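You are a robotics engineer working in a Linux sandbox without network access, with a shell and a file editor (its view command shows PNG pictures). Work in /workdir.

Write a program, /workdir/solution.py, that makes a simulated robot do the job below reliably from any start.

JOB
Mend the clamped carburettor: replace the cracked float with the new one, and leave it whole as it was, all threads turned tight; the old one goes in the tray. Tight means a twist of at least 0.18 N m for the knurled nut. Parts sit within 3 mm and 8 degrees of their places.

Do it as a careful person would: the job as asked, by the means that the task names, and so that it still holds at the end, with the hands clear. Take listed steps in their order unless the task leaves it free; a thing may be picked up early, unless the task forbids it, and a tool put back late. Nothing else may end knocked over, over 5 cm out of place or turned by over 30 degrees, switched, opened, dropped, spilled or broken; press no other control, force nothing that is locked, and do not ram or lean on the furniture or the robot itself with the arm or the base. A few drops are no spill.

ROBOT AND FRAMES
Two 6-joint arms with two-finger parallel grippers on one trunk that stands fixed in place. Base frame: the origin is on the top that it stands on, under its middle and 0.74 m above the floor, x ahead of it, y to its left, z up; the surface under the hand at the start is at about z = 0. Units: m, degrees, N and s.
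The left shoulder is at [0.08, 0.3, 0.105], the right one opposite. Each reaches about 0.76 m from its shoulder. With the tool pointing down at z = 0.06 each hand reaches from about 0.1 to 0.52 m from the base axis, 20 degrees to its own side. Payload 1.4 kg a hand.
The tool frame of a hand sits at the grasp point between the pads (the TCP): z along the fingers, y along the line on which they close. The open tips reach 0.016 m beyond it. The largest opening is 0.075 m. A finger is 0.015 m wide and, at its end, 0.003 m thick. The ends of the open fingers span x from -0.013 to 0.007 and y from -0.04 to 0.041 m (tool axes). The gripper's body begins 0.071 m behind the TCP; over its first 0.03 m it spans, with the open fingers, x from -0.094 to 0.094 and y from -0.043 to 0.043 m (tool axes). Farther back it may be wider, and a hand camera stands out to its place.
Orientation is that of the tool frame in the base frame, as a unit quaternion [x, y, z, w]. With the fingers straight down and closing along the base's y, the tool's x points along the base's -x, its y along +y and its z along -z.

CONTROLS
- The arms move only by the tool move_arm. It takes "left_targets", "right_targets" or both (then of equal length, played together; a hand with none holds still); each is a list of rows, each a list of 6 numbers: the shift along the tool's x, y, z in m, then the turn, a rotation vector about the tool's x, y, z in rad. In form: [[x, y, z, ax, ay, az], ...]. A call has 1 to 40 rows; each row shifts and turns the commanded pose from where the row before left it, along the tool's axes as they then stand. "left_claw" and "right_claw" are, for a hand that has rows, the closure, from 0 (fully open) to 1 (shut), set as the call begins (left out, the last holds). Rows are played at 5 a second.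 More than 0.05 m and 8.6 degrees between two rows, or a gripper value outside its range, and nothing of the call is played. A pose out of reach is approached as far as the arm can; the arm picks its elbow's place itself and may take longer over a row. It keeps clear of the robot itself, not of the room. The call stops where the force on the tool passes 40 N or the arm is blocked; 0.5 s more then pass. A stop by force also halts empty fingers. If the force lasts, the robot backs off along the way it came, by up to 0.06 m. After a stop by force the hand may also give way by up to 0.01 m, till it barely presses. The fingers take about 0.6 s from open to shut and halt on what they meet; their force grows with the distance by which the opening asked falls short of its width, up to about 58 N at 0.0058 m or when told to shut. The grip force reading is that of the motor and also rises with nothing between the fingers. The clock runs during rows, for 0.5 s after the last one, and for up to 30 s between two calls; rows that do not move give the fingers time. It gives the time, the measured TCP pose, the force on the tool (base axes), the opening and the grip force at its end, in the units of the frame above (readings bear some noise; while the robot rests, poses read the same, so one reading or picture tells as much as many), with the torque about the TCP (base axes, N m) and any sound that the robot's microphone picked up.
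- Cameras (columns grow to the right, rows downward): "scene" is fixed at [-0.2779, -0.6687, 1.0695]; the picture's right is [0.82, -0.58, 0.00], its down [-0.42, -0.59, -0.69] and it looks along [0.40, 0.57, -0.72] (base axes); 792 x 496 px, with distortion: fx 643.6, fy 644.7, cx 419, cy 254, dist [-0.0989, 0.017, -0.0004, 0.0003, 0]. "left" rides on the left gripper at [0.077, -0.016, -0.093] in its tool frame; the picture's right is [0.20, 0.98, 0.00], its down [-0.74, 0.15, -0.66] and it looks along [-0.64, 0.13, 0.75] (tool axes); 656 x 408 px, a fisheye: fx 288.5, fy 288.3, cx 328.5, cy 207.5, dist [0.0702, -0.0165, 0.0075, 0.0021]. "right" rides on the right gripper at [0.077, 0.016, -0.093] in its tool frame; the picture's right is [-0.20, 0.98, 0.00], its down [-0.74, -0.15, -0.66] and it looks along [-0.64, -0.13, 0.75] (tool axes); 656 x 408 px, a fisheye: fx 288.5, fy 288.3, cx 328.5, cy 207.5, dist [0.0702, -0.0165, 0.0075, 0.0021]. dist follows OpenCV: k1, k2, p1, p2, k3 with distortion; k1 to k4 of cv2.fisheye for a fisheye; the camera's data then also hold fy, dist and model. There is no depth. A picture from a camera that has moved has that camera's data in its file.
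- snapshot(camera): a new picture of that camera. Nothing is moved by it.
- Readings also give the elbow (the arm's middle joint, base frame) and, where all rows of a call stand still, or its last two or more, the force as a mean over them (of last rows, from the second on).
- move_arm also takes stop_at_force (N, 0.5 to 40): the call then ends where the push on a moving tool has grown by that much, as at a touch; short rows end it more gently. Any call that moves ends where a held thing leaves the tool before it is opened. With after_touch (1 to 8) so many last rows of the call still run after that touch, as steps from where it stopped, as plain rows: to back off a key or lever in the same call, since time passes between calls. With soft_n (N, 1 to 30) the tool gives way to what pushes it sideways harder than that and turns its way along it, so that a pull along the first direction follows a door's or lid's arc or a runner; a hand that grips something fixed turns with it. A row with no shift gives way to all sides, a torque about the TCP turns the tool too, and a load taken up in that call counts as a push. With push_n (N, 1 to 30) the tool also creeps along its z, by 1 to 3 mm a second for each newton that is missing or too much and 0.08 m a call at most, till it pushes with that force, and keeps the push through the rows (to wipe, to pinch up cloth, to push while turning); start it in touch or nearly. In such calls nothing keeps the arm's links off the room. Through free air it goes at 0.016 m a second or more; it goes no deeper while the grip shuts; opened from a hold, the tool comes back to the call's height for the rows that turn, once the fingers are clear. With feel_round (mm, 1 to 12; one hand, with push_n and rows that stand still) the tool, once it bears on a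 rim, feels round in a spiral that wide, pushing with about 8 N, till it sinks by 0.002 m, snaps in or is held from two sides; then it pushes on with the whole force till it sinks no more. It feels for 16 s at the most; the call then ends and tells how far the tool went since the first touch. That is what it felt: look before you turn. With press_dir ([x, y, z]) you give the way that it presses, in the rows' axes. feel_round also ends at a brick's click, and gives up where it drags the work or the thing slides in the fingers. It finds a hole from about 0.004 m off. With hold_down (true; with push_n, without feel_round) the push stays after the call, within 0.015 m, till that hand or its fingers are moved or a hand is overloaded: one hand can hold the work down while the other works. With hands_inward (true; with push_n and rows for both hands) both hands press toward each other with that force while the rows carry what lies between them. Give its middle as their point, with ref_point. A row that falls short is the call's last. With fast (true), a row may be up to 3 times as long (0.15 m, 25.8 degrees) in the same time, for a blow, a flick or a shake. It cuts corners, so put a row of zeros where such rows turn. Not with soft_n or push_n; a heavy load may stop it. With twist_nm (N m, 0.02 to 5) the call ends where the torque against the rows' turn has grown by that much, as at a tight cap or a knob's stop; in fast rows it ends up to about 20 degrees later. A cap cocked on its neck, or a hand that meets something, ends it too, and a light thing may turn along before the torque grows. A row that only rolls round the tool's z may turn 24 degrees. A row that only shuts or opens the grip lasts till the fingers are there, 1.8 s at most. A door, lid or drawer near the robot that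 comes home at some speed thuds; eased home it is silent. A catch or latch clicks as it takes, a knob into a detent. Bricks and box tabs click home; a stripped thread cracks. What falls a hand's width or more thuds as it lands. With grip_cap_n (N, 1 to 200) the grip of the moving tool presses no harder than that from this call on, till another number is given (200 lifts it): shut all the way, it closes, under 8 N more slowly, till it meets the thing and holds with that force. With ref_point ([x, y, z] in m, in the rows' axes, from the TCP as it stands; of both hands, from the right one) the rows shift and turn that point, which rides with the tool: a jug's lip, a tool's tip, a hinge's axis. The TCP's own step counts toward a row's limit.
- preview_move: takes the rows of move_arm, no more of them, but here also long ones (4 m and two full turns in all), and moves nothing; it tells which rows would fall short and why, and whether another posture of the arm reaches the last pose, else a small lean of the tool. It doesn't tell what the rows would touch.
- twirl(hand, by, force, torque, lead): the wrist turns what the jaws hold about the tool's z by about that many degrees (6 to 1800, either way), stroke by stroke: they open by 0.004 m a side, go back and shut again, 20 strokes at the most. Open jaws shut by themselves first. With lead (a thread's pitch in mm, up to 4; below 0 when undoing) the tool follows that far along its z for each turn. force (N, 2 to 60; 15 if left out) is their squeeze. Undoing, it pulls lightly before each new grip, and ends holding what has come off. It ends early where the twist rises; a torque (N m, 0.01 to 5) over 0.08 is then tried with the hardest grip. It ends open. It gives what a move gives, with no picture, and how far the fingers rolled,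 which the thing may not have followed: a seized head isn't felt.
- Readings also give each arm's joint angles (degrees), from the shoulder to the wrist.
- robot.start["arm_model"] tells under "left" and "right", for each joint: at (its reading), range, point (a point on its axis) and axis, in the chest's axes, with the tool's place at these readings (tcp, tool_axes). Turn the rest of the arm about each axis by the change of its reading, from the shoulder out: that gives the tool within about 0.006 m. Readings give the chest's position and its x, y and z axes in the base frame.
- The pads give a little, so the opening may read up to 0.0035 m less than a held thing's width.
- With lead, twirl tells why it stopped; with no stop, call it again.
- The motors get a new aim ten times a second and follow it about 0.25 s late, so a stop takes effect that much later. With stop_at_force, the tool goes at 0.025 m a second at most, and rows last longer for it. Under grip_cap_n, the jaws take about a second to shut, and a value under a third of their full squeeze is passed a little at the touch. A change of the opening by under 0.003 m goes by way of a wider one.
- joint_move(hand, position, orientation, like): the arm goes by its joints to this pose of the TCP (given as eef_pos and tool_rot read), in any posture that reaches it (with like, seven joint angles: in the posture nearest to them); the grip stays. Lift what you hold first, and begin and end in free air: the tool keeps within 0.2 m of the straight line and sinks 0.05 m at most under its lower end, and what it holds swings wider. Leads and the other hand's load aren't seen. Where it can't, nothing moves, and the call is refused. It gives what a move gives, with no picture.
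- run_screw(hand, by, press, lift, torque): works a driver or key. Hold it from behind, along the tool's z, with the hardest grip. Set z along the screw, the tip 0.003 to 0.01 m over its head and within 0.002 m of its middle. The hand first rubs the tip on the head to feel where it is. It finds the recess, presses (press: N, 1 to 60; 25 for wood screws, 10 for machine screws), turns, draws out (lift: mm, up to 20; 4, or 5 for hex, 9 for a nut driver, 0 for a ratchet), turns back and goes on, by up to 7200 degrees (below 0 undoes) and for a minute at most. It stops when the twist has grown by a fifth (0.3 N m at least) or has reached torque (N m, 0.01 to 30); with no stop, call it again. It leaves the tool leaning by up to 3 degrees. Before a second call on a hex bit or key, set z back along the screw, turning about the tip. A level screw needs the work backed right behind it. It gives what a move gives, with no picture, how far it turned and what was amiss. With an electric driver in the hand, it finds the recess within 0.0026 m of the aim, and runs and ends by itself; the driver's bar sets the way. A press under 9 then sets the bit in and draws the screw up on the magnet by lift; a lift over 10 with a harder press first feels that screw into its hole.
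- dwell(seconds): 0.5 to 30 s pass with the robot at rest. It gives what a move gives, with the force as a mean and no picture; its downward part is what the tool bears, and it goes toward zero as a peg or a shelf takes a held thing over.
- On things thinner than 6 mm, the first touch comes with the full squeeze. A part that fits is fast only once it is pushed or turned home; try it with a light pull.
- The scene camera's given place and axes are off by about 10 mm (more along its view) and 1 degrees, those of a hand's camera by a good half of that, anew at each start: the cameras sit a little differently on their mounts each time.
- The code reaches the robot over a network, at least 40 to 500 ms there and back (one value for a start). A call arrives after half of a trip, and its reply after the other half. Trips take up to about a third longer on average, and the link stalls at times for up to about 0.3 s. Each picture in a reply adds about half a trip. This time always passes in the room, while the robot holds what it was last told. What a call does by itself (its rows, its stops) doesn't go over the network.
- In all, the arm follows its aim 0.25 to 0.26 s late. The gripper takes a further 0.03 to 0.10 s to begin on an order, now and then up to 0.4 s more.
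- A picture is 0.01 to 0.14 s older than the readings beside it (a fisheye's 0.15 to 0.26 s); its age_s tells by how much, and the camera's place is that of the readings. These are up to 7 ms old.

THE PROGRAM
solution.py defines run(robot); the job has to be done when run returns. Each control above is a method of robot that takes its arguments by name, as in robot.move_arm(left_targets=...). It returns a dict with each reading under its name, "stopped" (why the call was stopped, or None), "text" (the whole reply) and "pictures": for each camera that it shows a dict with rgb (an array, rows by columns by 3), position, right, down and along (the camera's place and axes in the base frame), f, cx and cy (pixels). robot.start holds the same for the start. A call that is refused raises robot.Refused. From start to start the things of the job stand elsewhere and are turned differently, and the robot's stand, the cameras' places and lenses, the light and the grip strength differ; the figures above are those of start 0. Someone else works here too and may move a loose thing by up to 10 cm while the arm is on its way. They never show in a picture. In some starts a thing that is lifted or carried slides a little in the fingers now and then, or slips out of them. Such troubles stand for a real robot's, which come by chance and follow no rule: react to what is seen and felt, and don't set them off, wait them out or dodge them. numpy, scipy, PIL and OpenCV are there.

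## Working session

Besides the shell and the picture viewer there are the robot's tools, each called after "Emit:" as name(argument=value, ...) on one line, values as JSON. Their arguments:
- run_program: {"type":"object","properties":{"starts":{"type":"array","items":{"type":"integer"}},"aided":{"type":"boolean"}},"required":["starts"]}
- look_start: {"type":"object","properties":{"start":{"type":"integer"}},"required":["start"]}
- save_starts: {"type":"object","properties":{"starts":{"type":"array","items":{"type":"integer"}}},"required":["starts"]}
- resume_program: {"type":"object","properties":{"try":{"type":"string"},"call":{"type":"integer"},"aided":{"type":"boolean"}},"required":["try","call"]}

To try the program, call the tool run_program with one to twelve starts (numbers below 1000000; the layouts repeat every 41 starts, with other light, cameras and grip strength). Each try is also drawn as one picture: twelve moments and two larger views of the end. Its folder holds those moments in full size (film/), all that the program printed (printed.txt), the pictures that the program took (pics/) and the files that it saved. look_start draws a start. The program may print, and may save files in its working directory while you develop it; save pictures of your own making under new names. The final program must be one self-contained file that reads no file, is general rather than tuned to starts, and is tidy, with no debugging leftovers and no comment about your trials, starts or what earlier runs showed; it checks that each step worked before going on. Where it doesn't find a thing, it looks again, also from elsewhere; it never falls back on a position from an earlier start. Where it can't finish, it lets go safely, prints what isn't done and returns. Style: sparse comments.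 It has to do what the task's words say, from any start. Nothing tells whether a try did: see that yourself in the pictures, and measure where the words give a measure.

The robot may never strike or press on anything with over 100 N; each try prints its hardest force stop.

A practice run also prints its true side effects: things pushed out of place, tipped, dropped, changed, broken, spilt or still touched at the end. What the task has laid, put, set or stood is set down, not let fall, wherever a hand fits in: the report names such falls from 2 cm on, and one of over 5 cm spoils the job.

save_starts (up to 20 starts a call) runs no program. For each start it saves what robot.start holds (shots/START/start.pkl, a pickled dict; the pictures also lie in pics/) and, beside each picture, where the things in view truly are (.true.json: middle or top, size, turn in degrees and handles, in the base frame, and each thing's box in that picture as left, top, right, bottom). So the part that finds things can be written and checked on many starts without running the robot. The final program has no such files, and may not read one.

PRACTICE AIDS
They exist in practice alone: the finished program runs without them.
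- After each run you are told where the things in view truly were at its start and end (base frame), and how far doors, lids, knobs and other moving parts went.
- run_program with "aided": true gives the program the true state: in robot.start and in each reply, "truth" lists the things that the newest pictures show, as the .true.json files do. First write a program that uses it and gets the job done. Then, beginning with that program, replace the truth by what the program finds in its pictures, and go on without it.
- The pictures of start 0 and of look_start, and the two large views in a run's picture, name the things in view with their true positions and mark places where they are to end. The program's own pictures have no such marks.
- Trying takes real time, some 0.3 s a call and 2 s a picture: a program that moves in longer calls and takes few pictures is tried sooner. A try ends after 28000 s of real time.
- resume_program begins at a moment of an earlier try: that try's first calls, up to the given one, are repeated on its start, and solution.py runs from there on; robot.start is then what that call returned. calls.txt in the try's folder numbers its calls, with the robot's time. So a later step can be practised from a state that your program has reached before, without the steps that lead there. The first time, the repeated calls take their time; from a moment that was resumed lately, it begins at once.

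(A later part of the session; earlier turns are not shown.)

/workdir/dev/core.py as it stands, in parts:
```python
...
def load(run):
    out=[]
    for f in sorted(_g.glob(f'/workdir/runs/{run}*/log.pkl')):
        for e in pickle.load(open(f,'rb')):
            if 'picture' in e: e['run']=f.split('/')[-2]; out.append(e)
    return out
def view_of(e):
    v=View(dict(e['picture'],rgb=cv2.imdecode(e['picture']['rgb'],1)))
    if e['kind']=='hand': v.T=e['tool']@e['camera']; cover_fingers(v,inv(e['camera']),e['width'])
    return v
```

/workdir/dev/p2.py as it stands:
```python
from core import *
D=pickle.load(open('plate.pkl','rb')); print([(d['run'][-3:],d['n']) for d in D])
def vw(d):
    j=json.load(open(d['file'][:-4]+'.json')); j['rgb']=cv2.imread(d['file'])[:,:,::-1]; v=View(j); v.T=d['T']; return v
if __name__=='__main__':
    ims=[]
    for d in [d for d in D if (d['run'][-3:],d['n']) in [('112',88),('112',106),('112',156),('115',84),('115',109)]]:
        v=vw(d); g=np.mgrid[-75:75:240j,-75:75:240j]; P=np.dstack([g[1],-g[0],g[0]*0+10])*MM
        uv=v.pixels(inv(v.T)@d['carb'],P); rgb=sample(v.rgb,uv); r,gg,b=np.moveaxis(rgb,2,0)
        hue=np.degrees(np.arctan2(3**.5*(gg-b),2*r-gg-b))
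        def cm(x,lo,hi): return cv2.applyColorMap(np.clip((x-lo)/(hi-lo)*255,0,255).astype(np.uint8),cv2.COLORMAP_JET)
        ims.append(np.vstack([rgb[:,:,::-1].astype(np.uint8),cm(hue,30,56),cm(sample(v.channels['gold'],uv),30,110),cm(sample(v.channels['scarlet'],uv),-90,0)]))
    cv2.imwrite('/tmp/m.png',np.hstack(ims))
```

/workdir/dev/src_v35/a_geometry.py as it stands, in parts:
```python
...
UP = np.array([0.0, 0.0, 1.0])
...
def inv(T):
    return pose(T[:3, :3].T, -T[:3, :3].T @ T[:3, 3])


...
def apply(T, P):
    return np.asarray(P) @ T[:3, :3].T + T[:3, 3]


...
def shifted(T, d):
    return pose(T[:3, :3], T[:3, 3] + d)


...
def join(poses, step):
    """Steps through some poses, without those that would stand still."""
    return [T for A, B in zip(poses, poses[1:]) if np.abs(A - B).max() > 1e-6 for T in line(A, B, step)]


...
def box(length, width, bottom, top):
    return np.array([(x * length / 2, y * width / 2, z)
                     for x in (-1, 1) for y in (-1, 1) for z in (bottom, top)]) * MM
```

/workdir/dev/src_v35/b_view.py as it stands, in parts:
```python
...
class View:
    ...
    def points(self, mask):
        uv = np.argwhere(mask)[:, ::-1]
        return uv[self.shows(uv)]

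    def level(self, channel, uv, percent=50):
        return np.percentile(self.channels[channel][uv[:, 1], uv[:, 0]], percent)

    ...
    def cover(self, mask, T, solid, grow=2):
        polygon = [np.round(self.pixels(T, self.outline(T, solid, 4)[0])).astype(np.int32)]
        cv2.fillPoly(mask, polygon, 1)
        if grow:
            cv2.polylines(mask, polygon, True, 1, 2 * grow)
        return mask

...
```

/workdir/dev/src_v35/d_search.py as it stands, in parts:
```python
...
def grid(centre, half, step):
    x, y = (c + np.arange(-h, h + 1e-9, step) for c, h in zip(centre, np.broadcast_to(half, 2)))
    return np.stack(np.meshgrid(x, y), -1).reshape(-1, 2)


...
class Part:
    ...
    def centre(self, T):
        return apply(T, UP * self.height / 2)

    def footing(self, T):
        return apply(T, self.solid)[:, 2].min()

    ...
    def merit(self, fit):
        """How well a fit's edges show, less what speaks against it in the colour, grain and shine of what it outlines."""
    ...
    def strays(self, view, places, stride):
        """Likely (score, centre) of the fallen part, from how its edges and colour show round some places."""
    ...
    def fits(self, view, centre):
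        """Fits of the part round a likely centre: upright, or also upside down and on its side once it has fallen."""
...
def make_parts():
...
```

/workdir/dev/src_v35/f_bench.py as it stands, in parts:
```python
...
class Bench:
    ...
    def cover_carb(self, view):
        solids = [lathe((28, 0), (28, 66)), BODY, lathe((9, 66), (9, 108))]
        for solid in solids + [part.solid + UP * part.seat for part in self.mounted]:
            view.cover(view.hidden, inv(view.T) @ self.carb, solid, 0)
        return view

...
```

```bash
cd /workdir/dev; grep -n "def merit" -B1 -A18 ../src/d_search.py | grep -n dbg; grep -n "dbg" ../src/f_bench.py ../src/g_job.py | cut -c1-150 | head -30; cat > p4.py <<'EOF'
from core import *
import sys,time
from p2 import D,vw
class B_(Bench):
    def __init__(s): s.arms=[]; s.leaflet=s.tray=None
pos,neg=pickle.load(open('plate2.pkl','rb'))
def hue_of(v):
    r,g,b=np.moveaxis(cv2.GaussianBlur(v.rgb,(0,0),1),2,0); return np.degrees(np.arctan2(3**.5*(g-b),2*r-g-b))
def cands(b,v,part):
    b.cover_carb(v); v.T=shifted(v.T,-UP*.01)
    P=apply(b.carb,np.pad(grid((0,0),(.056,.042),.028),((0,0),(0,1))))[:,:2]
    out=[]; H=hue_of(v)
    plate=v.points(v.cover(np.zeros_like(v.hidden),inv(v.T)@b.carb,box(110,90,0,1),0))
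    if len(plate)<200: return []
    ph=np.median(H[plate[:,1],plate[:,0]])
    for score,c in part.strays(v,P,.028):
        for fit in part.fits(v,c):
            area=v.cover(np.zeros_like(v.hidden),fit.T,part.solid,0); ins=v.points(cv2.erode(area,np.ones((3,3),np.uint8)))
            near,far=(cv2.dilate(area,np.ones((n,n),np.uint8)) for n in(5,13)); ar=v.points(far>near)
            if len(ins)<20 or len(ar)<20: continue
            d=np.abs(H[ins[:,1],ins[:,0]]-ph); T=v.T@fit.T
            m=part.merit(fit)+max(v.level('gold',ar)-30,0)/100*(part.finish[0]>35)+.2*(score-.6)-6*max(abs(part.footing(T))-.01,0)
            out.append((m,np.mean(d>1.5),np.mean(np.minimum(d,4)),T))
    return sorted(out,key=lambda o:-o[0])
for d in D[::2]:
    b=B_(); b.parts=make_parts(); b.mounted=[b.parts[2],b.parts[1]]; b.carb=d['carb']; p=b.parts[0]; p.fallen=True
    o=cands(b,vw(d),p)
    print(d['run'][-3:],d['n'],[(round(m,2),round(a,2),round(float(c),1),int(np.linalg.norm(p.centre(T)+UP*.01-d['nut'])*1000),round(T[2,2],1)) for m,a,c,T in o[:2]] if 0 else ' | '.join('m%.2f odd%.2f %.1f err%d up%.1f'%(m,a,c,np.linalg.norm(p.centre(T)+UP*.01-d['nut'])*1000,T[2,2]) for m,a,c,T in o[:2]))
R=[]
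for e in neg[::3]:
    b=B_(); b.parts=make_parts(); P={p.name:p for p in b.parts}; b.mounted=[P[n] for n in e['mounted']]; b.carb=e['carb']; p=b.parts[0]; p.fallen=True
    o=cands(b,view_of(e),p)
    if o: R.append((o[0][:3],e['run'],e['n'],apply(inv(b.carb),p.centre(o[0][3]))*1000))
for r in sorted(R,key=lambda r:-r[0][0])[:8]: print(np.array(r[0]),*r[1:])
EOF
timeout 550 python p4.py
```

```text
19:156-        dbg('merit', shown, np.array(faults))
../src/f_bench.py:137:        dbg('leaflet', score, T[:2, 3], heading(T) / DEG)
../src/f_bench.py:143:        dbg('tray', score, T[:2, 3], 'plates', [(round(s, 2), T[:2, 3]) for s, T in plates])
../src/f_bench.py:202:        dbg('carb fit', len(self.mounted), round(fit.support, 2), np.array(fit.shares), fit.count)
../src/f_bench.py:207:            dbg('plate', score, T[:2, 3], heading(T) / DEG)
../src/f_bench.py:220:        dbg('carb', x[:2] * 1000, x[2] / DEG, *[arm.offsets / DEG for arm in arms])
../src/f_bench.py:263:        dbg('sight', arm.side, 'off by', (apply(seen, UP * STUD_TOP) - apply(self.carb, UP * STUD_TOP)) * 1000)
../src/f_bench.py:273:        dbg('offsets', arm.offsets / DEG)
../src/f_bench.py:274:        dbg_held(self, arm)
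../src/f_bench.py:285:        dbg('gauge', part.name, fit.support, fit.count, (inv(seat) @ fit.T)[:3, 3] * 1000, part.merit(fit))
../src/f_bench.py:296:        dbg('grip', part.name, np.array([f.support for f in fits]), (arm.camera @ fit.T)[:3, 3] * 1000, difference(arm.grip, arm
../src/f_bench.py:331:                dbg('spot', part.name, round(score, 2), bonus, np.array(fit.shares), fit.count, part.centre(T) * 1000, T[:3, 2],
../src/f_bench.py:338:        dbg('spotted', part.name, max(f[0] for f in found), T is not None and part.centre(T) * 1000)
../src/f_bench.py:348:            dbg('perched', part.name, np.array(fit.shares), fit.count, (part.centre(T) - [*xy, 0]) * 1000, T[:3, 2], part.merit(
../src/f_bench.py:369:        dbg('hints', [(round(s, 2), T[:2, 3]) for s, T in likely])
../src/f_bench.py:390:        dbg('tray', score, fit.support, fit.count, found[:3, 3] * 1000)
../src/g_job.py:68:        dbg('grasp', part.name, 'miss', (arm.tool - goal)[:3, 3] * 1000, arm.force)
../src/g_job.py:80:        dbg('near', part.name, 'miss', (arm.tool - near)[:3, 3] * 1000)
../src/g_job.py:135:            dbg('plan', part.name, heading(goal) / DEG, leaning(-goal[:3, 2], heading(goal)) / -DEG, where[:3, 2])
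../src/g_job.py:159:            dbg('lower', depth, 'height', height * 1000, arm.force)
../src/g_job.py:166:            dbg('settled', (arm.tool[2, 3] - goal[2, 3]) * 1000, arm.force, arm.width)
../src/g_job.py:180:        dbg('regrip', part.name, lean / DEG, seen is not None and ((part.centre(seen) - part.centre(where)) * 1000, seen[:3, 2] @ 
../src/g_job.py:200:            dbg('park', part.name, xy, 'pitch', arm.pitch / DEG)
../src/g_job.py:247:            dbg('align', miss * 1000, (arm.carried[2, 3] - z) * 1000)
../src/g_job.py:270:        dbg('entry', (arm.carried[:3, 3] - [*xy, 0]) * 1000, arm.force)
../src/g_job.py:273:            dbg('circled', (arm.carried[:3, 3] - [*xy, 0]) * 1000, arm.force)
../src/g_job.py:276:        dbg('seat', (arm.carried[:3, 3] - [*xy, 0]) * 1000, arm.force)
[('112', 88), ('112', 99), ('112', 106), ('112', 110), ('112', 136), ('112', 158), ('112', 175), ('112', 178), ('112', 184), ('112', 191), ('112', 194), ('112', 218), ('115', 84), ('115', 97), ('115', 101), ('115', 109), ('115', 112), ('115', 135), ('115', 138), ('115', 142), ('115', 151), ('115', 155), ('115', 162), ('115', 165), ('115', 186), ('115', 190), ('115', 227), ('115', 230)]
merit 0.6182355131707319 [-0.11 -0.32 -0.39 -0.13  0.28  0.  ]
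merit 0.5342749297757889 [-0.11 -0.32 -0.39 -0.15  0.28  0.  ]
merit 0.49643696597701215 [-0.08 -0.32 -0.41  0.04  0.29  0.  ]
merit 0.44107594242127657 [-0.09 -0.32 -0.5   0.03  0.26  0.  ]
merit 0.4712462337972247 [-0.09 -0.32 -0.5   0.05  0.3   0.  ]
merit 0.48689217175538746 [-0.12 -0.33 -0.57  0.08  0.11 -0.  ]
merit 0.38366560994988574 [-0.12 -0.33 -1.18  0.29 -0.1   0.05]
merit 0.3361390940750167 [-0.12 -0.33 -1.18  0.29 -0.09  0.05]
merit 0.5507078360034887 [-0.11 -0.33 -1.18  0.29 -0.12  0.04]
merit 0.5328048681751999 [-0.11 -0.33 -1.17  0.29 -0.12  0.05]
merit 0.5148608474795334 [-0.11 -0.33 -1.17  0.29 -0.12  0.04]
merit 0.5519553684843321 [-0.11 -0.33 -1.17  0.29 -0.12  0.04]
merit 0.24279687202457573 [ 0.02 -0.25 -1.12  0.15  0.36  0.07]
merit 0.19579887618658484 [ 0.02 -0.25 -1.12  0.14  0.36  0.08]
merit 0.45673732325247407 [ 0.03 -0.23 -1.17  0.25  0.35  0.04]
merit 0.4185572214710639 [ 0.03 -0.23 -1.16  0.25  0.35  0.05]
merit 0.3996941748146839 [ 0.04 -0.22 -1.15  0.25  0.35  0.05]
merit 0.42078645989587066 [ 0.04 -0.22 -1.15  0.25  0.35  0.05]
merit 0.31120615325282636 [-0.11 -0.29 -1.12  0.18  0.3   0.  ]
merit 0.25910929507162944 [-0.11 -0.29 -1.11  0.19  0.29  0.  ]
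merit 0.42625838787423004 [-0.11 -0.3  -1.07  0.23  0.27  0.  ]
merit 0.37717446759400786 [-0.11 -0.31 -1.08  0.24  0.28  0.  ]
merit 0.3075548482679557 [-0.09 -0.27 -1.08  0.17  0.3   0.  ]
merit 0.35260495989023055 [-0.09 -0.27 -1.08  0.17  0.29  0.  ]
112 88 m0.59 odd0.67 2.5 err4 up1.0 | m0.51 odd0.67 2.5 err5 up-1.0
merit 0.5097745011691914 [ 0.03 -0.25 -1.16  0.31 -0.12  0.13]
merit 0.4187751554930718 [ 0.03 -0.25 -1.16  0.31 -0.12  0.13]
merit 0.7426111101250635 [ 0.03 -0.25 -1.16  0.31 -0.14  0.1 ]
merit 0.6839300240053199 [ 0.03 -0.25 -1.16  0.31 -0.13  0.1 ]
merit 0.6669825349681415 [ 0.03 -0.25 -1.16  0.31 -0.14  0.1 ]
merit 0.7226901024559953 [ 0.03 -0.25 -1.16  0.31 -0.14  0.09]
merit 0.5151622884914868 [-0.11 -0.28 -0.38 -0.45  0.27  0.  ]
merit 0.4717243321469271 [-0.11 -0.28 -0.35 -0.42  0.27 -0.  ]
merit 0.5763446594109684 [-0.09 -0.29 -0.49 -0.08  0.24  0.  ]
merit 0.5325357864763717 [-0.09 -0.29 -0.5  -0.08  0.24  0.  ]
merit 0.4519746801620884 [-0.11 -0.29 -0.39 -0.36  0.25  0.  ]
merit 0.45785046469965773 [-0.11 -0.29 -0.41 -0.27  0.25 -0.01]
merit 0.29422185333717416 [-0.08 -0.33 -1.15  0.18  0.23  0.  ]
merit 0.21730042905056218 [-0.08 -0.33 -1.16  0.18  0.23  0.  ]
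merit 0.540064474504526 [-0.11 -0.32 -1.18  0.27  0.23  0.  ]
merit 0.566263064529872 [-0.11 -0.32 -1.18  0.27  0.23  0.  ]
merit 0.38502134071103666 [-0.09 -0.33 -1.17  0.21  0.26  0.  ]
merit 0.5548253394336043 [-0.11 -0.32 -1.18  0.27  0.22  0.  ]
merit 0.3008391147222474 [ 0.09 -0.23 -1.03  0.04  0.39  0.  ]
merit 0.2495958584331902 [ 0.09 -0.23 -1.06  0.06  0.39  0.  ]
merit 0.3656907967050708 [ 0.11 -0.23 -1.05  0.05  0.42  0.  ]
merit 0.36037840183669423 [ 0.11 -0.22 -1.05  0.04  0.41  0.01]
merit 0.341258034661999 [ 0.05 -0.26 -1.01  0.03  0.42  0.  ]
merit 0.310733608438522 [ 0.1  -0.23 -1.06  0.06  0.41 -0.  ]
112 106 m0.52 odd0.57 2.2 err13 up-0.0 | m0.48 odd0.67 2.6 err2 up1.0
merit 0.3629363651589023 [-0.01 -0.28 -1.09  0.25  0.33  0.  ]
merit 0.3044810958112135 [-0.01 -0.28 -1.09  0.25  0.34  0.  ]
merit 0.4935151068299559 [-0.01 -0.27 -1.11  0.26  0.31  0.  ]
merit 0.5042124646783233 [-0.01 -0.27 -1.11  0.26  0.31  0.  ]
merit 0.3982000201658163 [-0.02 -0.28 -1.09  0.26  0.33  0.03]
merit 0.34024773627879856 [-0.02 -0.28 -1.09  0.26  0.33  0.03]
merit 0.6692738156492744 [-0.01 -0.3  -0.42  0.04 -0.06  0.12]
merit 0.6177496712493169 [-0.01 -0.3  -0.42  0.03 -0.04  0.11]
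merit 0.6010110983431338 [-0.02 -0.3  -0.58  0.08 -0.09  0.11]
merit 0.5813935120080665 [-0.02 -0.29 -0.58  0.07 -0.08  0.1 ]
merit 0.6593893401071561 [-0.02 -0.29 -0.56  0.08 -0.09  0.06]
merit 0.623985105938462 [ 0.   -0.3  -0.51  0.09  0.11  0.13]
merit 0.2826640993415895 [ 0.05 -0.21 -1.19  0.28  0.34 -0.  ]
merit 0.22963550641559205 [ 0.05 -0.21 -1.19  0.28  0.35  0.  ]
merit 0.43393388237868624 [ 0.05 -0.2  -1.19  0.28  0.17  0.  ]
merit 0.48505178424842543 [ 0.05 -0.2  -1.19  0.28 -0.07  0.  ]
merit 0.4601475618148274 [ 0.05 -0.2  -1.19  0.28  0.21  0.  ]
merit 0.4129786853768944 [ 0.04 -0.21 -1.19  0.29  0.13  0.  ]
merit 0.37671241622222684 [ 0.   -0.2  -1.24  0.32 -0.13  0.06]
merit 0.3026225863998488 [ 0.   -0.2  -1.24  0.31 -0.13  0.05]
merit 0.45576223985601705 [ 0.01 -0.2  -1.25  0.31 -0.15 -0.  ]
merit 0.46969314254780975 [ 0.01 -0.2  -1.25  0.32 -0.14  0.  ]
merit 0.19487819437618875 [ 0.   -0.2  -1.25  0.32  0.06  0.05]
merit 0.18338601062453513 [ 0.   -0.2  -1.25  0.32  0.06  0.05]
112 136 m0.48 odd0.42 1.7 err8 up-0.0 | m0.47 odd0.48 1.9 err5 up1.0
merit 0.5047193240353588 [-0.11 -0.29 -0.42 -0.31  0.23  0.  ]
merit 0.3658915893426645 [-0.1  -0.31 -0.51  0.03 -0.06  0.  ]
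merit 0.48249512929881183 [-0.12 -0.31 -0.51 -0.   -0.    0.  ]
merit 0.5299433453569737 [-0.12 -0.32 -0.52  0.03 -0.01  0.  ]
merit 0.6172878399033761 [-0.1  -0.33 -0.54 -0.05 -0.04  0.  ]
merit 0.5622842684106477 [-0.11 -0.33 -0.56 -0.05 -0.06  0.  ]
merit 0.342515725647354 [-0.03 -0.26 -1.21  0.3  -0.12  0.06]
merit 0.25987042897484997 [-0.03 -0.26 -1.21  0.3  -0.11  0.04]
merit 0.6142174780629548 [-0.03 -0.27 -1.22  0.3  -0.13  0.04]
merit 0.5306104246691803 [-0.03 -0.27 -1.22  0.3  -0.12  0.05]
merit 0.5060001940119336 [-0.03 -0.27 -1.22  0.3  -0.12  0.03]
merit 0.19267943439189755 [-0.03 -0.27 -1.17  0.22 -0.11  0.  ]
merit 0.2665697966790651 [ 0.01 -0.25 -1.22  0.27  0.33  0.  ]
merit 0.23481220618096277 [ 0.01 -0.25 -1.23  0.27  0.32  0.  ]
merit 0.4426238857784649 [-0.   -0.26 -1.22  0.27  0.19  0.  ]
merit 0.4572083984017313 [-0.   -0.26 -1.22  0.27  0.01  0.  ]
merit 0.44551128268057283 [-0.   -0.26 -1.22  0.27  0.19  0.  ]
merit 0.43715451375218795 [ 0.02 -0.24 -1.23  0.27  0.22  0.  ]
merit 0.29555633795282865 [-0.09 -0.3  -1.12  0.17  0.34  0.  ]
merit 0.23994326081692902 [-0.09 -0.3  -1.12  0.16  0.34  0.  ]
merit 0.40042996774747386 [-0.09 -0.31 -1.11  0.23  0.3   0.  ]
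merit 0.37070582528981283 [-0.09 -0.31 -1.11  0.25  0.31  0.  ]
merit 0.3969482070020809 [-0.09 -0.31 -1.11  0.21  0.31  0.  ]
merit 0.3874058760719316 [-0.09 -0.31 -1.12  0.26  0.3   0.  ]
112 175 m0.59 odd0.54 1.9 err10 up-0.0 | m0.54 odd0.54 1.9 err9 up-0.0
merit 0.5941895510995681 [-0.1  -0.3  -0.31 -0.21  0.31  0.  ]
merit 0.49624461760041616 [-0.1  -0.29 -0.32 -0.19  0.31  0.  ]
merit 0.5151815846343712 [-0.06 -0.3  -0.4  -0.03  0.3   0.  ]
merit 0.4470067891554187 [-0.08 -0.31 -0.46 -0.04  0.31 -0.  ]
merit 0.546599592536316 [-0.06 -0.3  -0.41 -0.03  0.3   0.  ]
merit 0.5591078533708862 [-0.07 -0.3  -0.43 -0.05  0.3   0.  ]
merit 0.4402172995496402 [ 0.02 -0.23 -1.2   0.3  -0.14  0.09]
merit 0.36622718847221525 [ 0.02 -0.23 -1.2   0.31 -0.13  0.09]
merit 0.633665340392688 [ 0.02 -0.23 -1.2   0.3  -0.14  0.08]
merit 0.6372430140139818 [ 0.02 -0.23 -1.2   0.31 -0.14  0.08]
merit 0.5977303517331526 [ 0.02 -0.23 -1.2   0.3  -0.14  0.07]
merit 0.5901948192863049 [ 0.02 -0.23 -1.2   0.3  -0.14  0.08]
merit 0.2128670405762248 [-0.07 -0.33 -1.1  -0.2   0.26  0.04]
merit 0.1974185203561776 [-0.07 -0.33 -1.11 -0.2   0.28  0.02]
merit 0.47604190795539514 [-0.05 -0.32 -1.15  0.22  0.31  0.03]
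merit 0.47327240138269533 [-0.05 -0.32 -1.15  0.23  0.35  0.03]
merit 0.4593953459155763 [-0.05 -0.32 -1.15  0.23  0.35  0.03]
merit 0.45093262954027924 [-0.06 -0.33 -1.14  0.22  0.27  0.04]
merit 0.2884795882708401 [ 0.02 -0.27 -1.07  0.13  0.4   0.  ]
merit 0.2360941919373007 [ 0.02 -0.27 -1.07  0.12  0.39  0.  ]
merit 0.3349158830273215 [ 0.01 -0.26 -1.05  0.16  0.4   0.  ]
merit 0.3664393607346141 [ 0.01 -0.27 -1.04  0.19  0.39  0.  ]
merit 0.3662613979994751 [ 0.02 -0.26 -1.06  0.16  0.39  0.  ]
merit 0.3851331725033282 [ 0.02 -0.26 -1.07  0.16  0.39 -0.  ]
112 184 m0.58 odd0.62 2.3 err3 up1.0 | m0.53 odd0.54 2.1 err7 up0.0
merit 0.6777617727535004 [-0.1  -0.29 -0.31 -0.43  0.31  0.  ]
merit 0.5939732337204724 [-0.11 -0.29 -0.32 -0.43  0.31  0.  ]
merit 0.41711303922426224 [-0.03 -0.3  -0.29  0.01  0.3   0.  ]
merit 0.43292831918930696 [-0.08 -0.29 -0.3  -0.29  0.31  0.  ]
merit 0.481642594380151 [-0.1  -0.3  -0.37 -0.39  0.3   0.  ]
merit 0.45903132515704037 [-0.09 -0.29 -0.29 -0.42  0.3   0.  ]
merit 0.29883674660809567 [ 0.1  -0.17 -1.12 -0.53 -0.14  0.05]
merit 0.2660811693663315 [ 0.1  -0.17 -1.12 -0.4  -0.14  0.04]
merit 0.48512721557289434 [ 0.09 -0.18 -1.15  0.3  -0.15  0.  ]
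merit 0.4787065709747168 [ 0.09 -0.18 -1.16  0.3  -0.15  0.  ]
merit 0.4527847079855807 [ 0.09 -0.18 -1.15  0.3  -0.15  0.  ]
merit 0.5296444456840027 [ 0.1  -0.17 -1.14  0.14 -0.14  0.03]
merit 0.19027325616186758 [-0.04 -0.29 -0.99  0.18  0.2   0.11]
merit 0.15811817889689417 [-0.04 -0.29 -0.98  0.16  0.2   0.11]
merit 0.3751040553796018 [-0.04 -0.29 -1.01  0.2   0.21  0.11]
merit 0.4354093706757637 [ 0.   -0.25 -1.01  0.19  0.23  0.16]
merit 0.21970428372496686 [-0.02 -0.27 -0.99 -0.01  0.22  0.08]
merit 0.30774297482468693 [-0.07 -0.31 -1.02  0.2   0.2   0.1 ]
merit 0.23830309531259936 [ 0.03 -0.23 -1.21  0.27  0.32  0.  ]
merit 0.20808685102360952 [ 0.03 -0.24 -1.22  0.28  0.29  0.  ]
merit 0.40650025773991316 [ 0.03 -0.24 -1.23  0.29  0.33  0.  ]
merit 0.42569532894267015 [ 0.04 -0.23 -1.22  0.28  0.27  0.  ]
merit 0.5035851466658816 [ 0.03 -0.24 -1.21  0.28  0.11  0.  ]
merit 0.46209001998356825 [ 0.03 -0.24 -1.22  0.28  0.22  0.  ]
112 194 m0.67 odd0.65 2.4 err2 up1.0 | m0.58 odd0.65 2.4 err3 up-1.0
merit 0.5692089958682548 [-0.11 -0.29 -0.74 -0.33  0.22  0.  ]
merit 0.5096514209239378 [-0.11 -0.29 -0.74 -0.33  0.22  0.  ]
merit 0.4918299061822068 [-0.04 -0.28 -0.73 -0.31  0.2   0.  ]
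merit 0.4913661879200444 [-0.05 -0.29 -0.77 -0.33  0.23  0.  ]
merit 0.590627262179287 [-0.01 -0.33 -0.62 -0.29  0.2   0.  ]
merit 0.667886579886791 [-0.05 -0.32 -0.65 -0.32  0.21  0.  ]
merit 0.3687459815838462 [-0.09 -0.23 -1.18  0.28 -0.16  0.05]
merit 0.3075184001930267 [-0.09 -0.23 -1.17  0.28 -0.16  0.04]
merit 0.545614156234681 [-0.08 -0.22 -1.17  0.28 -0.17  0.04]
merit 0.550758873301813 [-0.08 -0.22 -1.17  0.28 -0.17  0.04]
merit 0.5840679447073408 [-0.08 -0.22 -1.18  0.28 -0.17  0.04]
merit 0.588885050002679 [-0.08 -0.22 -1.17  0.28 -0.17  0.03]
merit 0.3915448074846003 [-0.   -0.15 -1.19  0.28  0.19  0.14]
merit 0.3384293405855936 [ 0.01 -0.15 -1.19  0.28  0.23  0.14]
merit 0.5900772044400141 [ 0.   -0.15 -1.19  0.27 -0.16  0.11]
merit 0.5874019687938423 [ 0.02 -0.14 -1.18  0.28 -0.17  0.12]
merit 0.6373145806407522 [-0.01 -0.16 -1.18  0.28 -0.17  0.11]
merit 0.608457767459573 [ 0.02 -0.14 -1.18  0.27 -0.17  0.11]
merit 0.38267802293187086 [-0.1  -0.25 -1.13  0.22  0.13  0.  ]
merit 0.3517697398541795 [-0.1  -0.25 -1.13  0.23  0.14 -0.  ]
merit 0.5091192759252787 [-0.08 -0.25 -1.11  0.23  0.04  0.  ]
merit 0.3966611289556575 [-0.08 -0.26 -1.1   0.21  0.16 -0.  ]
merit 0.4962747274248709 [-0.08 -0.25 -1.11  0.22  0.05  0.  ]
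merit 0.4614184626121254 [-0.08 -0.25 -1.12  0.22  0.04  0.  ]
115 84 m0.65 odd0.86 3.2 err0 up0.0 | m0.57 odd0.84 3.1 err9 up0.0
merit 0.5475085254128291 [-0.07 -0.33 -0.59 -0.32  0.29  0.  ]
merit 0.5074506973425694 [-0.03 -0.32 -0.53 -0.32  0.29  0.  ]
merit 0.5075288555233908 [-0.05 -0.28 -0.56 -0.35  0.28  0.  ]
merit 0.6214253727466705 [-0.02 -0.27 -0.52 -0.33  0.28  0.  ]
merit 0.3963385246896115 [-0.1  -0.33 -0.7  -0.32  0.29  0.  ]
merit 0.684076697399506 [-0.03 -0.28 -0.53 -0.33  0.28  0.  ]
merit 0.3458616531948639 [-0.1  -0.27 -1.19  0.29 -0.17  0.06]
merit 0.2786541887331813 [-0.1  -0.27 -1.19  0.29 -0.17  0.05]
merit 0.5829801276253384 [-0.11 -0.26 -1.2   0.3  -0.17  0.04]
merit 0.5495212576153883 [-0.11 -0.26 -1.19  0.29 -0.17  0.05]
merit 0.5482111526523008 [-0.11 -0.26 -1.19  0.29 -0.17  0.05]
< truncated lines 215-986 >
...822614170814 [ 0.   -0.23 -1.26  0.33 -0.15  0.13]
merit 0.3977106978477899 [-0.1  -0.32 -1.19  0.24 -0.01  0.12]
merit 0.30373322731016106 [-0.1  -0.32 -1.19  0.24 -0.01  0.1 ]
merit 0.4525255249468024 [-0.1  -0.32 -1.21  0.26 -0.1   0.12]
merit 0.4857365154370805 [-0.1  -0.32 -1.21  0.26 -0.09  0.13]
merit 0.4143010428811562 [-0.1  -0.32 -1.21  0.26 -0.    0.13]
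merit 0.43072295322639803 [-0.1  -0.32 -1.21  0.26 -0.08  0.13]
merit 0.3562764731597169 [ 0.03 -0.21 -1.06  0.31 -0.09  0.15]
merit 0.29338897778457224 [-0.06 -0.24 -1.24  0.3   0.27  0.  ]
merit 0.24797251900666756 [-0.06 -0.24 -1.24  0.3   0.27  0.  ]
merit 0.4925508481502716 [-0.08 -0.25 -1.24  0.32 -0.05  0.  ]
merit 0.4708145924385156 [-0.08 -0.25 -1.24  0.3   0.1   0.  ]
merit 0.5003711404181084 [-0.08 -0.25 -1.24  0.3   0.02  0.  ]
merit 0.27911696122902707 [-0.07 -0.23 -1.25  0.32  0.21  0.  ]
merit 0.40809427604830567 [ 0.09 -0.2  -1.19  0.29 -0.03  0.06]
merit 0.3202566196783998 [ 0.09 -0.2  -1.19  0.29 -0.03  0.05]
merit 0.5127253374240863 [ 0.11 -0.18 -1.19  0.29 -0.05  0.05]
merit 0.5169985363543712 [ 0.11 -0.18 -1.18  0.29 -0.05  0.03]
merit 0.3115737368283892 [ 0.09 -0.2  -1.2   0.29  0.02  0.05]
merit 0.3552831679468069 [ 0.1  -0.19 -1.19  0.29 -0.04  0.05]
merit 0.27239535563673833 [ 0.14 -0.13 -1.27  0.31  0.43  0.  ]
merit 0.22449807407556704 [ 0.14 -0.13 -1.27  0.32  0.43  0.  ]
merit 0.43611521963316374 [ 0.12 -0.14 -1.27  0.32  0.42  0.03]
merit 0.4296746767571835 [ 0.12 -0.14 -1.27  0.32  0.42  0.03]
merit 0.41659431996690943 [ 0.14 -0.13 -1.27  0.31  0.44  0.03]
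merit 0.44233459093235294 [ 0.12 -0.14 -1.27  0.32  0.42  0.02]
merit 0.26691903295976227 [ 0.03 -0.21 -1.2   0.23  0.37  0.  ]
merit 0.21257044619550824 [ 0.03 -0.21 -1.2   0.23  0.37  0.  ]
merit 0.37402832554970766 [ 0.03 -0.2  -1.22  0.3   0.36 -0.  ]
merit 0.3940610856771874 [ 0.03 -0.2  -1.23  0.3   0.35  0.  ]
merit 0.2992818535243744 [ 0.03 -0.21 -1.18  0.22  0.37  0.  ]
merit 0.3066899514274962 [ 0.02 -0.22 -1.19  0.22  0.37  0.  ]
merit 0.29832327622001054 [-0.11 -0.23 -1.12  0.12 -0.11  0.  ]
merit 0.25614220995286585 [-0.11 -0.23 -1.12  0.06 -0.12  0.  ]
merit 0.5453295314757072 [-0.08 -0.25 -1.14  0.26  0.07  0.  ]
merit 0.4070352172603423 [-0.11 -0.24 -1.15  0.28  0.18  0.  ]
merit 0.5049603271494261 [-0.09 -0.25 -1.15  0.26  0.14  0.  ]
merit 0.5092728969081735 [-0.09 -0.25 -1.15  0.27  0.15  0.  ]
merit 0.4141897895400561 [ 0.02 -0.1  -0.99  0.22 -0.2   0.1 ]
merit 0.2915751600873104 [ 0.02 -0.1  -0.99  0.22 -0.21  0.09]
merit 0.5499374518493 [ 0.02 -0.1  -1.    0.24 -0.2   0.1 ]
merit 0.5630093437918828 [ 0.02 -0.1  -1.    0.25 -0.2   0.1 ]
merit 0.4352294788931842 [ 0.02 -0.11 -1.02  0.25 -0.21  0.16]
merit 0.5055779481036867 [ 0.02 -0.1  -0.99  0.23 -0.21  0.13]
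merit 0.2780022347300955 [-0.11 -0.23 -1.19  0.14  0.05  0.  ]
merit 0.22014880892383953 [-0.11 -0.23 -1.19  0.12 -0.01 -0.  ]
merit 0.3012226545942902 [-0.11 -0.23 -1.19  0.26  0.06  0.  ]
merit 0.3733030716612058 [-0.1  -0.23 -1.21  0.27  0.19  0.  ]
merit 0.3845278562582065 [-0.11 -0.23 -1.21  0.27  0.18  0.  ]
merit 0.32034082889879645 [-0.1  -0.22 -1.19  0.28  0.13  0.  ]
merit 0.22071949073798627 [-0.06 -0.19 -1.09  0.05  0.26  0.09]
merit 0.18808352538210837 [-0.06 -0.19 -1.09  0.05  0.26  0.09]
merit 0.4305953714052654 [-0.05 -0.18 -1.11  0.25  0.3   0.05]
merit 0.3631378634365023 [-0.05 -0.18 -1.11  0.24  0.29  0.04]
merit 0.3303315829897021 [-0.05 -0.18 -1.11  0.25  0.3   0.04]
merit 0.28190973942968095 [-0.04 -0.18 -1.09  0.24  0.29  0.09]
merit 0.4783593335231396 [-0.04 -0.25 -1.28  0.33 -0.13  0.1 ]
merit 0.399852247068745 [-0.03 -0.25 -1.28  0.33 -0.13  0.11]
merit 0.6306113201220416 [-0.03 -0.25 -1.27  0.33 -0.13  0.08]
merit 0.6874176620502122 [-0.03 -0.25 -1.27  0.33 -0.14  0.08]
merit 0.6520267064971668 [-0.03 -0.25 -1.28  0.33 -0.14  0.09]
merit 0.6832646805697193 [-0.03 -0.25 -1.28  0.33 -0.14  0.08]
merit 0.28606486146894267 [-0.08 -0.31 -1.25  0.31  0.25  0.  ]
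merit 0.24799957841995687 [-0.08 -0.31 -1.25  0.31  0.22  0.  ]
merit 0.49585857520517895 [-0.08 -0.31 -1.26  0.31 -0.13  0.  ]
merit 0.45053565581830246 [-0.08 -0.31 -1.26  0.32 -0.02  0.  ]
merit 0.27245543504445263 [-0.07 -0.3  -1.26  0.32  0.2   0.  ]
merit 0.2544143171383349 [-0.07 -0.3  -1.26  0.32  0.08  0.  ]
merit 0.216046818388467 [-0.01 -0.27 -1.16  0.14  0.3   0.08]
merit 0.18790292497195976 [-0.03 -0.28 -1.16  0.16  0.29  0.09]
merit 0.5390182712102174 [-0.04 -0.3  -1.21  0.28  0.25  0.06]
merit 0.5446782086053996 [-0.04 -0.3  -1.21  0.29  0.24  0.05]
merit 0.5076712927608416 [-0.04 -0.29 -1.2   0.28  0.25  0.06]
merit 0.5413952921091559 [-0.04 -0.3  -1.21  0.28  0.24  0.06]
merit 0.31094440257909445 [-0.08 -0.33 -1.17  0.28  0.31  0.  ]
merit 0.25526022924910297 [-0.08 -0.33 -1.17  0.28  0.31 -0.  ]
merit 0.42099014459189493 [-0.09 -0.32 -1.16  0.28  0.31  0.  ]
merit 0.43401626271397464 [-0.09 -0.32 -1.16  0.28  0.31  0.  ]
merit 0.3651835788657764 [-0.07 -0.33 -1.16  0.26  0.31  0.  ]
merit 0.36017002581828383 [-0.09 -0.33 -1.16  0.28  0.31  0.  ]
merit 0.45406532765652596 [ 0.02 -0.2  -1.22  0.3  -0.14  0.1 ]
merit 0.3674623699861468 [ 0.02 -0.2  -1.22  0.3  -0.14  0.11]
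merit 0.6495345725088106 [ 0.02 -0.2  -1.22  0.29 -0.15  0.08]
merit 0.6604547732043509 [ 0.02 -0.2  -1.22  0.3  -0.15  0.08]
merit 0.6209935392278064 [ 0.02 -0.2  -1.22  0.29 -0.15  0.08]
merit 0.6704448397565947 [ 0.02 -0.2  -1.22  0.3  -0.15  0.09]
merit 0.3306719417165207 [ 0.06 -0.15 -1.24  0.31  0.19  0.  ]
merit 0.2543843945770478 [ 0.06 -0.15 -1.23  0.31  0.19 -0.  ]
merit 0.5194384936925109 [ 0.07 -0.14 -1.24  0.31 -0.16  0.  ]
merit 0.475839221315701 [ 0.07 -0.14 -1.24  0.31 -0.11  0.  ]
merit 0.4800164368013855 [ 0.07 -0.14 -1.24  0.31 -0.08  0.  ]
merit 0.4461329811609051 [ 0.05 -0.16 -1.24  0.31  0.12  0.  ]
merit 0.3132345279038969 [-0.02 -0.23 -1.14  0.27  0.36  0.12]
merit 0.3102699623704785 [-0.01 -0.22 -1.14  0.27  0.35  0.14]
merit 0.5882007678118015 [-0.02 -0.24 -1.15  0.28  0.01  0.1 ]
merit 0.5375139752459707 [-0.03 -0.24 -1.18  0.3   0.19  0.11]
merit 0.48846341985312913 [-0.04 -0.25 -1.15  0.29  0.36  0.11]
merit 0.5130786436996169 [-0.02 -0.23 -1.17  0.29  0.18  0.1 ]
merit 0.2795073244362193 [ 0.08 -0.14 -1.14  0.25  0.42  0.  ]
merit 0.22503791144201968 [ 0.08 -0.14 -1.14  0.25  0.42  0.  ]
merit 0.46691054617123295 [ 0.06 -0.15 -1.14  0.25  0.42  0.  ]
merit 0.45555373187143255 [ 0.06 -0.15 -1.14  0.26  0.42  0.  ]
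merit 0.27446328203481407 [ 0.08 -0.14 -1.12  0.26  0.41  0.  ]
merit 0.43801421631532944 [ 0.06 -0.15 -1.14  0.26  0.42  0.  ]
merit 0.1754485486687448 [ 0.2  -0.08 -0.72 -0.08 -0.1   0.07]
merit 0.2771989631685823 [ 0.02 -0.23 -0.31 -0.08 -0.11  0.1 ]
merit 0.3066593207644587 [ 0.54  0.23 -1.07 -0.05 -0.11  0.06]
merit 0.2551841373279613 [ 0.07 -0.2  -0.62 -0.06 -0.11  0.11]
merit 0.24247630193611616 [ 0.48  0.15 -1.02 -0.06 -0.11  0.07]
merit 0.3060025679991217 [ 0.55  0.25 -1.12 -0.04 -0.11  0.05]
merit 0.3827615269931499 [ 0.02 -0.22 -1.04  0.25  0.26  0.11]
merit 0.36397831374335854 [ 0.02 -0.23 -1.04  0.24  0.25  0.11]
merit 0.5244183536158216 [ 0.06 -0.19 -1.1   0.26  0.1   0.09]
merit 0.5796126974340652 [ 0.   -0.23 -1.04  0.25  0.2   0.11]
merit 0.4933022565296139 [ 0.06 -0.19 -1.1   0.26  0.14  0.09]
merit 0.41991347174579463 [ 0.04 -0.2  -1.07  0.28  0.15  0.11]
merit 0.3376854229043105 [ 0.16 -0.04 -1.25  0.32 -0.11  0.  ]
merit 0.27885428280908114 [ 0.16 -0.04 -1.25  0.32 -0.09  0.  ]
merit 0.487820186590629 [ 0.16 -0.04 -1.25  0.32 -0.15  0.  ]
merit 0.48503156377457074 [ 0.16 -0.04 -1.25  0.32 -0.16  0.  ]
merit 0.4524280886338875 [ 0.17 -0.04 -1.25  0.32 -0.04  0.  ]
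merit 0.4213808884222603 [ 0.17 -0.04 -1.25  0.32  0.01  0.  ]
merit 0.30560656959692173 [ 0.17 -0.09 -1.22  0.27  0.26  0.  ]
merit 0.26032191000356353 [ 0.17 -0.09 -1.22  0.27  0.27  0.  ]
merit 0.5043347057681185 [ 0.18 -0.08 -1.22  0.29  0.04  0.  ]
merit 0.43430253846803424 [ 0.18 -0.08 -1.22  0.28  0.01  0.01]
merit 0.4636978239605537 [ 0.18 -0.09 -1.22  0.29  0.    0.  ]
merit 0.47805255521427104 [ 0.18 -0.09 -1.22  0.28  0.04  0.  ]
merit 0.3211941671010978 [-0.08 -0.33 -1.23  0.27 -0.1   0.  ]
merit 0.2729297761078129 [-0.08 -0.33 -1.23  0.27 -0.1   0.  ]
merit 0.5474982344767871 [-0.07 -0.33 -1.25  0.32 -0.1   0.02]
merit 0.4959791048058393 [-0.07 -0.33 -1.25  0.32 -0.1   0.02]
merit 0.42770905425143946 [-0.08 -0.33 -1.23  0.27 -0.07  0.  ]
merit 0.45808698938010217 [-0.08 -0.33 -1.23  0.28 -0.09  0.  ]
merit 0.28719822736517653 [ 0.02 -0.25 -1.25  0.29  0.2   0.  ]
merit 0.23265699565834472 [ 0.02 -0.25 -1.25  0.3   0.26  0.01]
merit 0.4401408081098575 [ 0.02 -0.25 -1.26  0.3   0.23  0.  ]
merit 0.4016126589038728 [ 0.02 -0.25 -1.26  0.3   0.25  0.  ]
merit 0.3796906178439361 [ 0.02 -0.25 -1.25  0.3   0.27  0.  ]
merit 0.4757135320291521 [ 0.01 -0.26 -1.25  0.3   0.08  0.  ]
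merit 0.21713957900607508 [-0.08 -0.32 -1.14  0.17  0.23  0.01]
merit 0.17182917537374884 [-0.08 -0.33 -1.14  0.18  0.24  0.  ]
merit 0.4193142957377989 [-0.08 -0.33 -1.2   0.29  0.24  0.  ]
merit 0.39287978177949895 [-0.08 -0.32 -1.19  0.28  0.23  0.01]
merit 0.18947407329252133 [-0.09 -0.32 -1.13  0.2   0.23  0.02]
merit 0.3358550823388202 [-0.06 -0.31 -1.2   0.28  0.29  0.  ]
merit 0.3701772628620998 [-0.06 -0.25 -1.03  0.21 -0.12  0.08]
merit 0.3494684968075129 [-0.06 -0.25 -1.03  0.21 -0.12  0.07]
merit 0.44436741911395555 [-0.07 -0.26 -1.06  0.26 -0.12  0.08]
merit 0.449826045311879 [-0.07 -0.25 -1.04  0.26 -0.12  0.07]
merit 0.4684720426818455 [-0.07 -0.26 -1.08  0.25 -0.12  0.06]
merit 0.402520351422995 [-0.08 -0.26 -1.08  0.22 -0.12  0.06]
merit 0.46474708019542266 [-0.1  -0.29 -1.14  0.28 -0.07  0.1 ]
merit 0.3936886316366952 [-0.1  -0.29 -1.14  0.28 -0.07  0.09]
merit 0.6085907566721398 [-0.09 -0.28 -1.15  0.28 -0.07  0.07]
merit 0.6361925816694307 [-0.09 -0.28 -1.15  0.27 -0.07  0.07]
merit 0.6110780621421673 [-0.09 -0.28 -1.15  0.27 -0.07  0.08]
merit 0.6584293262942855 [-0.09 -0.28 -1.15  0.27 -0.07  0.07]
merit 0.31476607852552263 [-0.09 -0.29 -1.19  0.28  0.19  0.  ]
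merit 0.270712876879146 [-0.09 -0.29 -1.19  0.28  0.19  0.  ]
merit 0.45665816223370337 [-0.11 -0.3  -1.2   0.29 -0.06  0.  ]
merit 0.4824197601418182 [-0.11 -0.3  -1.2   0.27 -0.08 -0.01]
merit 0.48196310865144076 [-0.11 -0.3  -1.2   0.27 -0.08  0.  ]
merit 0.473950502943315 [-0.11 -0.3  -1.2   0.27 -0.02  0.  ]
merit 0.3062432132117137 [ 0.07 -0.15 -1.26  0.3   0.35  0.  ]
merit 0.24408186257673106 [ 0.07 -0.15 -1.26  0.3   0.35  0.  ]
merit 0.4941538330703356 [ 0.06 -0.15 -1.26  0.32  0.25  0.  ]
merit 0.46263781688867756 [ 0.06 -0.15 -1.26  0.32  0.31  0.  ]
merit 0.46659472707517613 [ 0.06 -0.15 -1.26  0.32  0.25  0.  ]
merit 0.49285579269120794 [ 0.06 -0.15 -1.26  0.32  0.25  0.  ]
merit 0.23957010459255812 [-0.05 -0.26 -1.18  0.19  0.32  0.  ]
merit 0.22214347979308213 [-0.05 -0.26 -1.18  0.19  0.32  0.  ]
merit 0.44117351816738437 [-0.05 -0.25 -1.21  0.29  0.29  0.  ]
merit 0.42303656407361034 [-0.05 -0.26 -1.21  0.29  0.31  0.  ]
merit 0.4138212437489282 [-0.05 -0.26 -1.21  0.29  0.31  0.  ]
merit 0.40194369981196043 [-0.05 -0.26 -1.21  0.29  0.3   0.  ]
merit 0.2806599633323449 [-0.08 -0.31 -1.19  0.28  0.21  0.  ]
merit 0.23479866145846745 [-0.08 -0.3  -1.18  0.25 -0.05  0.  ]
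merit 0.41256890460556706 [-0.09 -0.3  -1.19  0.28 -0.04  0.  ]
merit 0.45989945954919526 [-0.09 -0.3  -1.19  0.28 -0.06  0.  ]
merit 0.4437427041558635 [-0.09 -0.3  -1.19  0.28 -0.07  0.01]
merit 0.4768545075144147 [-0.09 -0.3  -1.19  0.28 -0.08 -0.  ]
merit 0.30756846136229 [ 0.07 -0.16 -1.24  0.29  0.03  0.04]
merit 0.25726355453982486 [ 0.07 -0.16 -1.24  0.29  0.05  0.03]
merit 0.44560872527277595 [ 0.08 -0.15 -1.23  0.29  0.02  0.  ]
merit 0.4178417542352597 [ 0.08 -0.15 -1.23  0.29  0.07  0.  ]
merit 0.4143734179362842 [ 0.08 -0.15 -1.23  0.29  0.13  0.  ]
merit 0.4419134156837544 [ 0.08 -0.15 -1.23  0.29  0.08  0.  ]
merit 0.24586948324476376 [-0.01 -0.23 -1.22  0.23  0.32  0.  ]
merit 0.18203880981328271 [-0.01 -0.23 -1.22  0.23  0.31  0.  ]
merit 0.39444797585416846 [-0.02 -0.23 -1.22  0.27  0.11  0.  ]
merit 0.41571011992910034 [-0.02 -0.23 -1.22  0.28  0.09  0.  ]
merit 0.44079790934880225 [-0.02 -0.23 -1.22  0.28 -0.02  0.  ]
merit 0.4308098550123642 [-0.02 -0.23 -1.22  0.27  0.03  0.  ]
merit 0.2785152970767755 [-0.07 -0.32 -1.19  0.28  0.2   0.  ]
merit 0.21946102456387834 [-0.07 -0.31 -1.19  0.28  0.2   0.  ]
merit 0.3833575172620514 [-0.06 -0.32 -1.19  0.29  0.17  0.  ]
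merit 0.4320927606870395 [-0.08 -0.3  -1.19  0.28  0.07  0.  ]
merit 0.48044925735110805 [-0.08 -0.3  -1.19  0.29 -0.05  0.  ]
merit 0.4071011543135557 [-0.06 -0.32 -1.19  0.28  0.13  0.  ]
merit 0.23936016212590916 [-0.02 -0.25 -1.21  0.23  0.3   0.  ]
merit 0.1888323471397529 [-0.02 -0.25 -1.21  0.23  0.29  0.  ]
merit 0.4004814778415622 [-0.02 -0.25 -1.2   0.24 -0.    0.  ]
merit 0.4393214036846128 [-0.03 -0.24 -1.21  0.27  0.02  0.  ]
merit 0.43360948648250053 [-0.02 -0.25 -1.21  0.23  0.03 -0.  ]
merit 0.4078754008861439 [-0.02 -0.25 -1.21  0.24  0.05  0.  ]
merit 0.33583838140800076 [ 0.06 -0.16 -1.24  0.29 -0.02  0.05]
merit 0.26321130730652736 [ 0.07 -0.16 -1.24  0.29 -0.01  0.02]
merit 0.46711414033555987 [ 0.08 -0.15 -1.22  0.3   0.06  0.  ]
merit 0.4290463311999039 [ 0.08 -0.15 -1.22  0.3   0.06  0.  ]
merit 0.4187343628800969 [ 0.08 -0.15 -1.23  0.29  0.12  0.  ]
merit 0.4479136863739225 [ 0.07 -0.16 -1.22  0.28  0.06  0.  ]
merit 0.29042535785137874 [ 0.03 -0.14 -1.12  0.12 -0.15  0.06]
merit 0.2550724439528866 [ 0.03 -0.14 -1.12  0.12 -0.15  0.05]
merit 0.5782677268738255 [ 0.05 -0.12 -1.17  0.22 -0.17  0.06]
merit 0.5717034109581907 [ 0.05 -0.12 -1.17  0.23 -0.17  0.04]
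merit 0.48231872588454533 [ 0.05 -0.12 -1.17  0.22 -0.17  0.06]
merit 0.5951862995208261 [ 0.05 -0.12 -1.17  0.23 -0.17  0.05]
merit 0.3677690034462765 [ 0.12 -0.09 -0.9  -0.06 -0.03  0.  ]
merit 0.3663450719443112 [ 0.17 -0.07 -0.94 -0.05  0.05  0.  ]
merit 0.4855465086445696 [ 0.16 -0.07 -0.98  0.    0.02  0.  ]
merit 0.4460595809463204 [ 0.17 -0.06 -1.    0.01  0.2   0.  ]
merit 0.5005556217203706 [ 0.12 -0.09 -0.88 -0.05  0.09  0.  ]
merit 0.37620084468429604 [ 0.13 -0.08 -0.94 -0.07  0.21 -0.  ]
merit 0.3937970215737716 [-0.05 -0.23 -0.81 -0.16 -0.23  0.  ]
merit 0.40253915239912774 [-0.05 -0.23 -0.83 -0.17 -0.23  0.03]
merit 0.48896253857181504 [-0.07 -0.28 -0.88 -0.19 -0.19  0.01]
merit 0.4968917574904987 [-0.07 -0.28 -0.88 -0.19 -0.19  0.  ]
merit 0.4715828388999386 [-0.07 -0.27 -0.92 -0.17 -0.02  0.02]
merit 0.5125307648147477 [-0.09 -0.3  -0.9  -0.13  0.1   0.06]
[0.7  0.72 2.12] 018_start10 82 [74.06 15.59 14.96]
[0.49 0.17 0.85] 025_start54 70 [-30.9   -0.02  21.98]
[0.45 0.51 2.08] 044_start99 16 [-31.95 -56.67   6.38]
[0.45 0.99 1.93] 025_start57 9 [21.18  0.57 12.95]
[0.4  0.44 1.47] 024_start51 16 [-41.32  32.98  17.7 ]
[0.38 0.82 2.86] 017_start1 67 [-52.49   0.71   8.45]
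[0.34 1.   3.92] 031_start65 18 [30.9  -3.44 24.8 ]
[0.34 0.06 0.43] 027_start68 99 [-31.65  36.49  19.48]
```

```bash
cd /workdir; grep -n "def pitch" -A4 src/e_arm.py; grep -n "def play" -A24 src/e_arm.py; grep -n "shut(" src/*.py; grep -n "def spot" -A44 src/f_bench.py | sed -n 1,14p; grep -n "def merit" -A20 src/d_search.py | tail -8
```

```text
97:    def pitch(self):
98-        """How far the load leans away from the camera when the fingers point straight down."""
99-        return wrap(np.arctan2(-self.grip[0, 2], -self.grip[2, 2]) - 30 * DEG) + 30 * DEG
100-
101-    def hold(self, part, where):
156:    def play(self, path, opening=None, **options):
157-        """Command reported poses as they are. False if the robot ended the move early."""
158-        rows, whole, stopped = [], True, ''
159-        for T in path:
160-            only_rolls = np.abs(difference(self.command, T)[:5]).max() < 1e-9
161-            for step in line(self.command, T, 0.045, (20.1 if only_rolls else 8.4) * DEG):
162-                rows.append(difference(self.command, step).round(8).tolist())
163-                self.command = step
164-        if opening is not None:
165-            options[self.side + '_claw'] = float(np.clip(1 - opening / OPEN, 0, 1))
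166-            self.closed = opening == 0
167-        while rows and whole:
168-            reply = self.robot.move_arm(**{self.side + '_targets': rows[:40]}, **options)
169-            self.note(reply)
170-            rows, stopped = rows[40:], reply['stopped'] or ''
171-            self.short = any('reach' in key for key in reply)
172-            whole = not stopped and not self.short
173-        if not whole:
174-            self.command, self.astray = self.reported, True
175-        if self.load and (self.width < 2 * self.load.radius - 6 * MM or 'left the tool' in stopped):
176-            self.dropped, self.load = self.load, None
177-            self.dropped.lose(self.tool[:3, 3])
178-            raise Setback(f'the {self.dropped.name} slipped from the fingers')
179-        return whole
180-
src/e_arm.py:222:    def shut(self, part, squeeze):
src/g_job.py:69:        if arm.tool[2, 3] - goal[2, 3] > 10 * MM or not arm.shut(part, SQUEEZE):
src/h_job.py:32:        if not arm.shut(self.nut, squeeze):
301:    def spot(self, view, part, around, half, expected=None):
302-        """True pose of a loose part near a place, or None; a fit that bears out an earlier finding counts for more."""
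303-        others = [p for p in self.parts if p is not part and p.place is not None and not p.fallen
304-                  and abs(p.finish[0] - part.finish[0]) < 10]
305-        floor = UP * (0 if expected is None else 0.7 * np.clip(part.footing(expected), -0.025, 0.025))
306-        view.T = shifted(view.T, -floor)
307-        close = expected is not None and np.linalg.norm(part.centre(expected) - view.T[:3, 3]) < 8.5 * part.radius
308-        if part.fallen and close:
309-            view = view.halved()
310-        if part.fallen:
311-            stride = min(half / 2, 0.028)
312-            places = grid(around, half - stride / 2, stride)
313-            places = places[self.off_leaflet(np.pad(places, ((0, 0), (0, 1)))) > -stride]
314-            candidates = part.strays(view, places, stride)
152-        dull, bright = view.level('light', inside, (10, 90)) + 5
153-        faults = [*(tint - [7, 20]) / 60, (np.percentile(view.roughness(inside), 40) - grain) / 30,
154-                  0.7 * (shine - np.log(bright / dull)), (view.level('gold', around) - 30) / 100 * (tints[0] > 35),
155-                  0.25 * (1 - fit.count / sum(len(edge[0]) for edge in fit.model(view, fit.T)))]
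156-        dbg('merit', shown, np.array(faults))
157-        return shown - np.maximum(faults, 0).sum()
158-
159-    def candidates(self, view, places):
```

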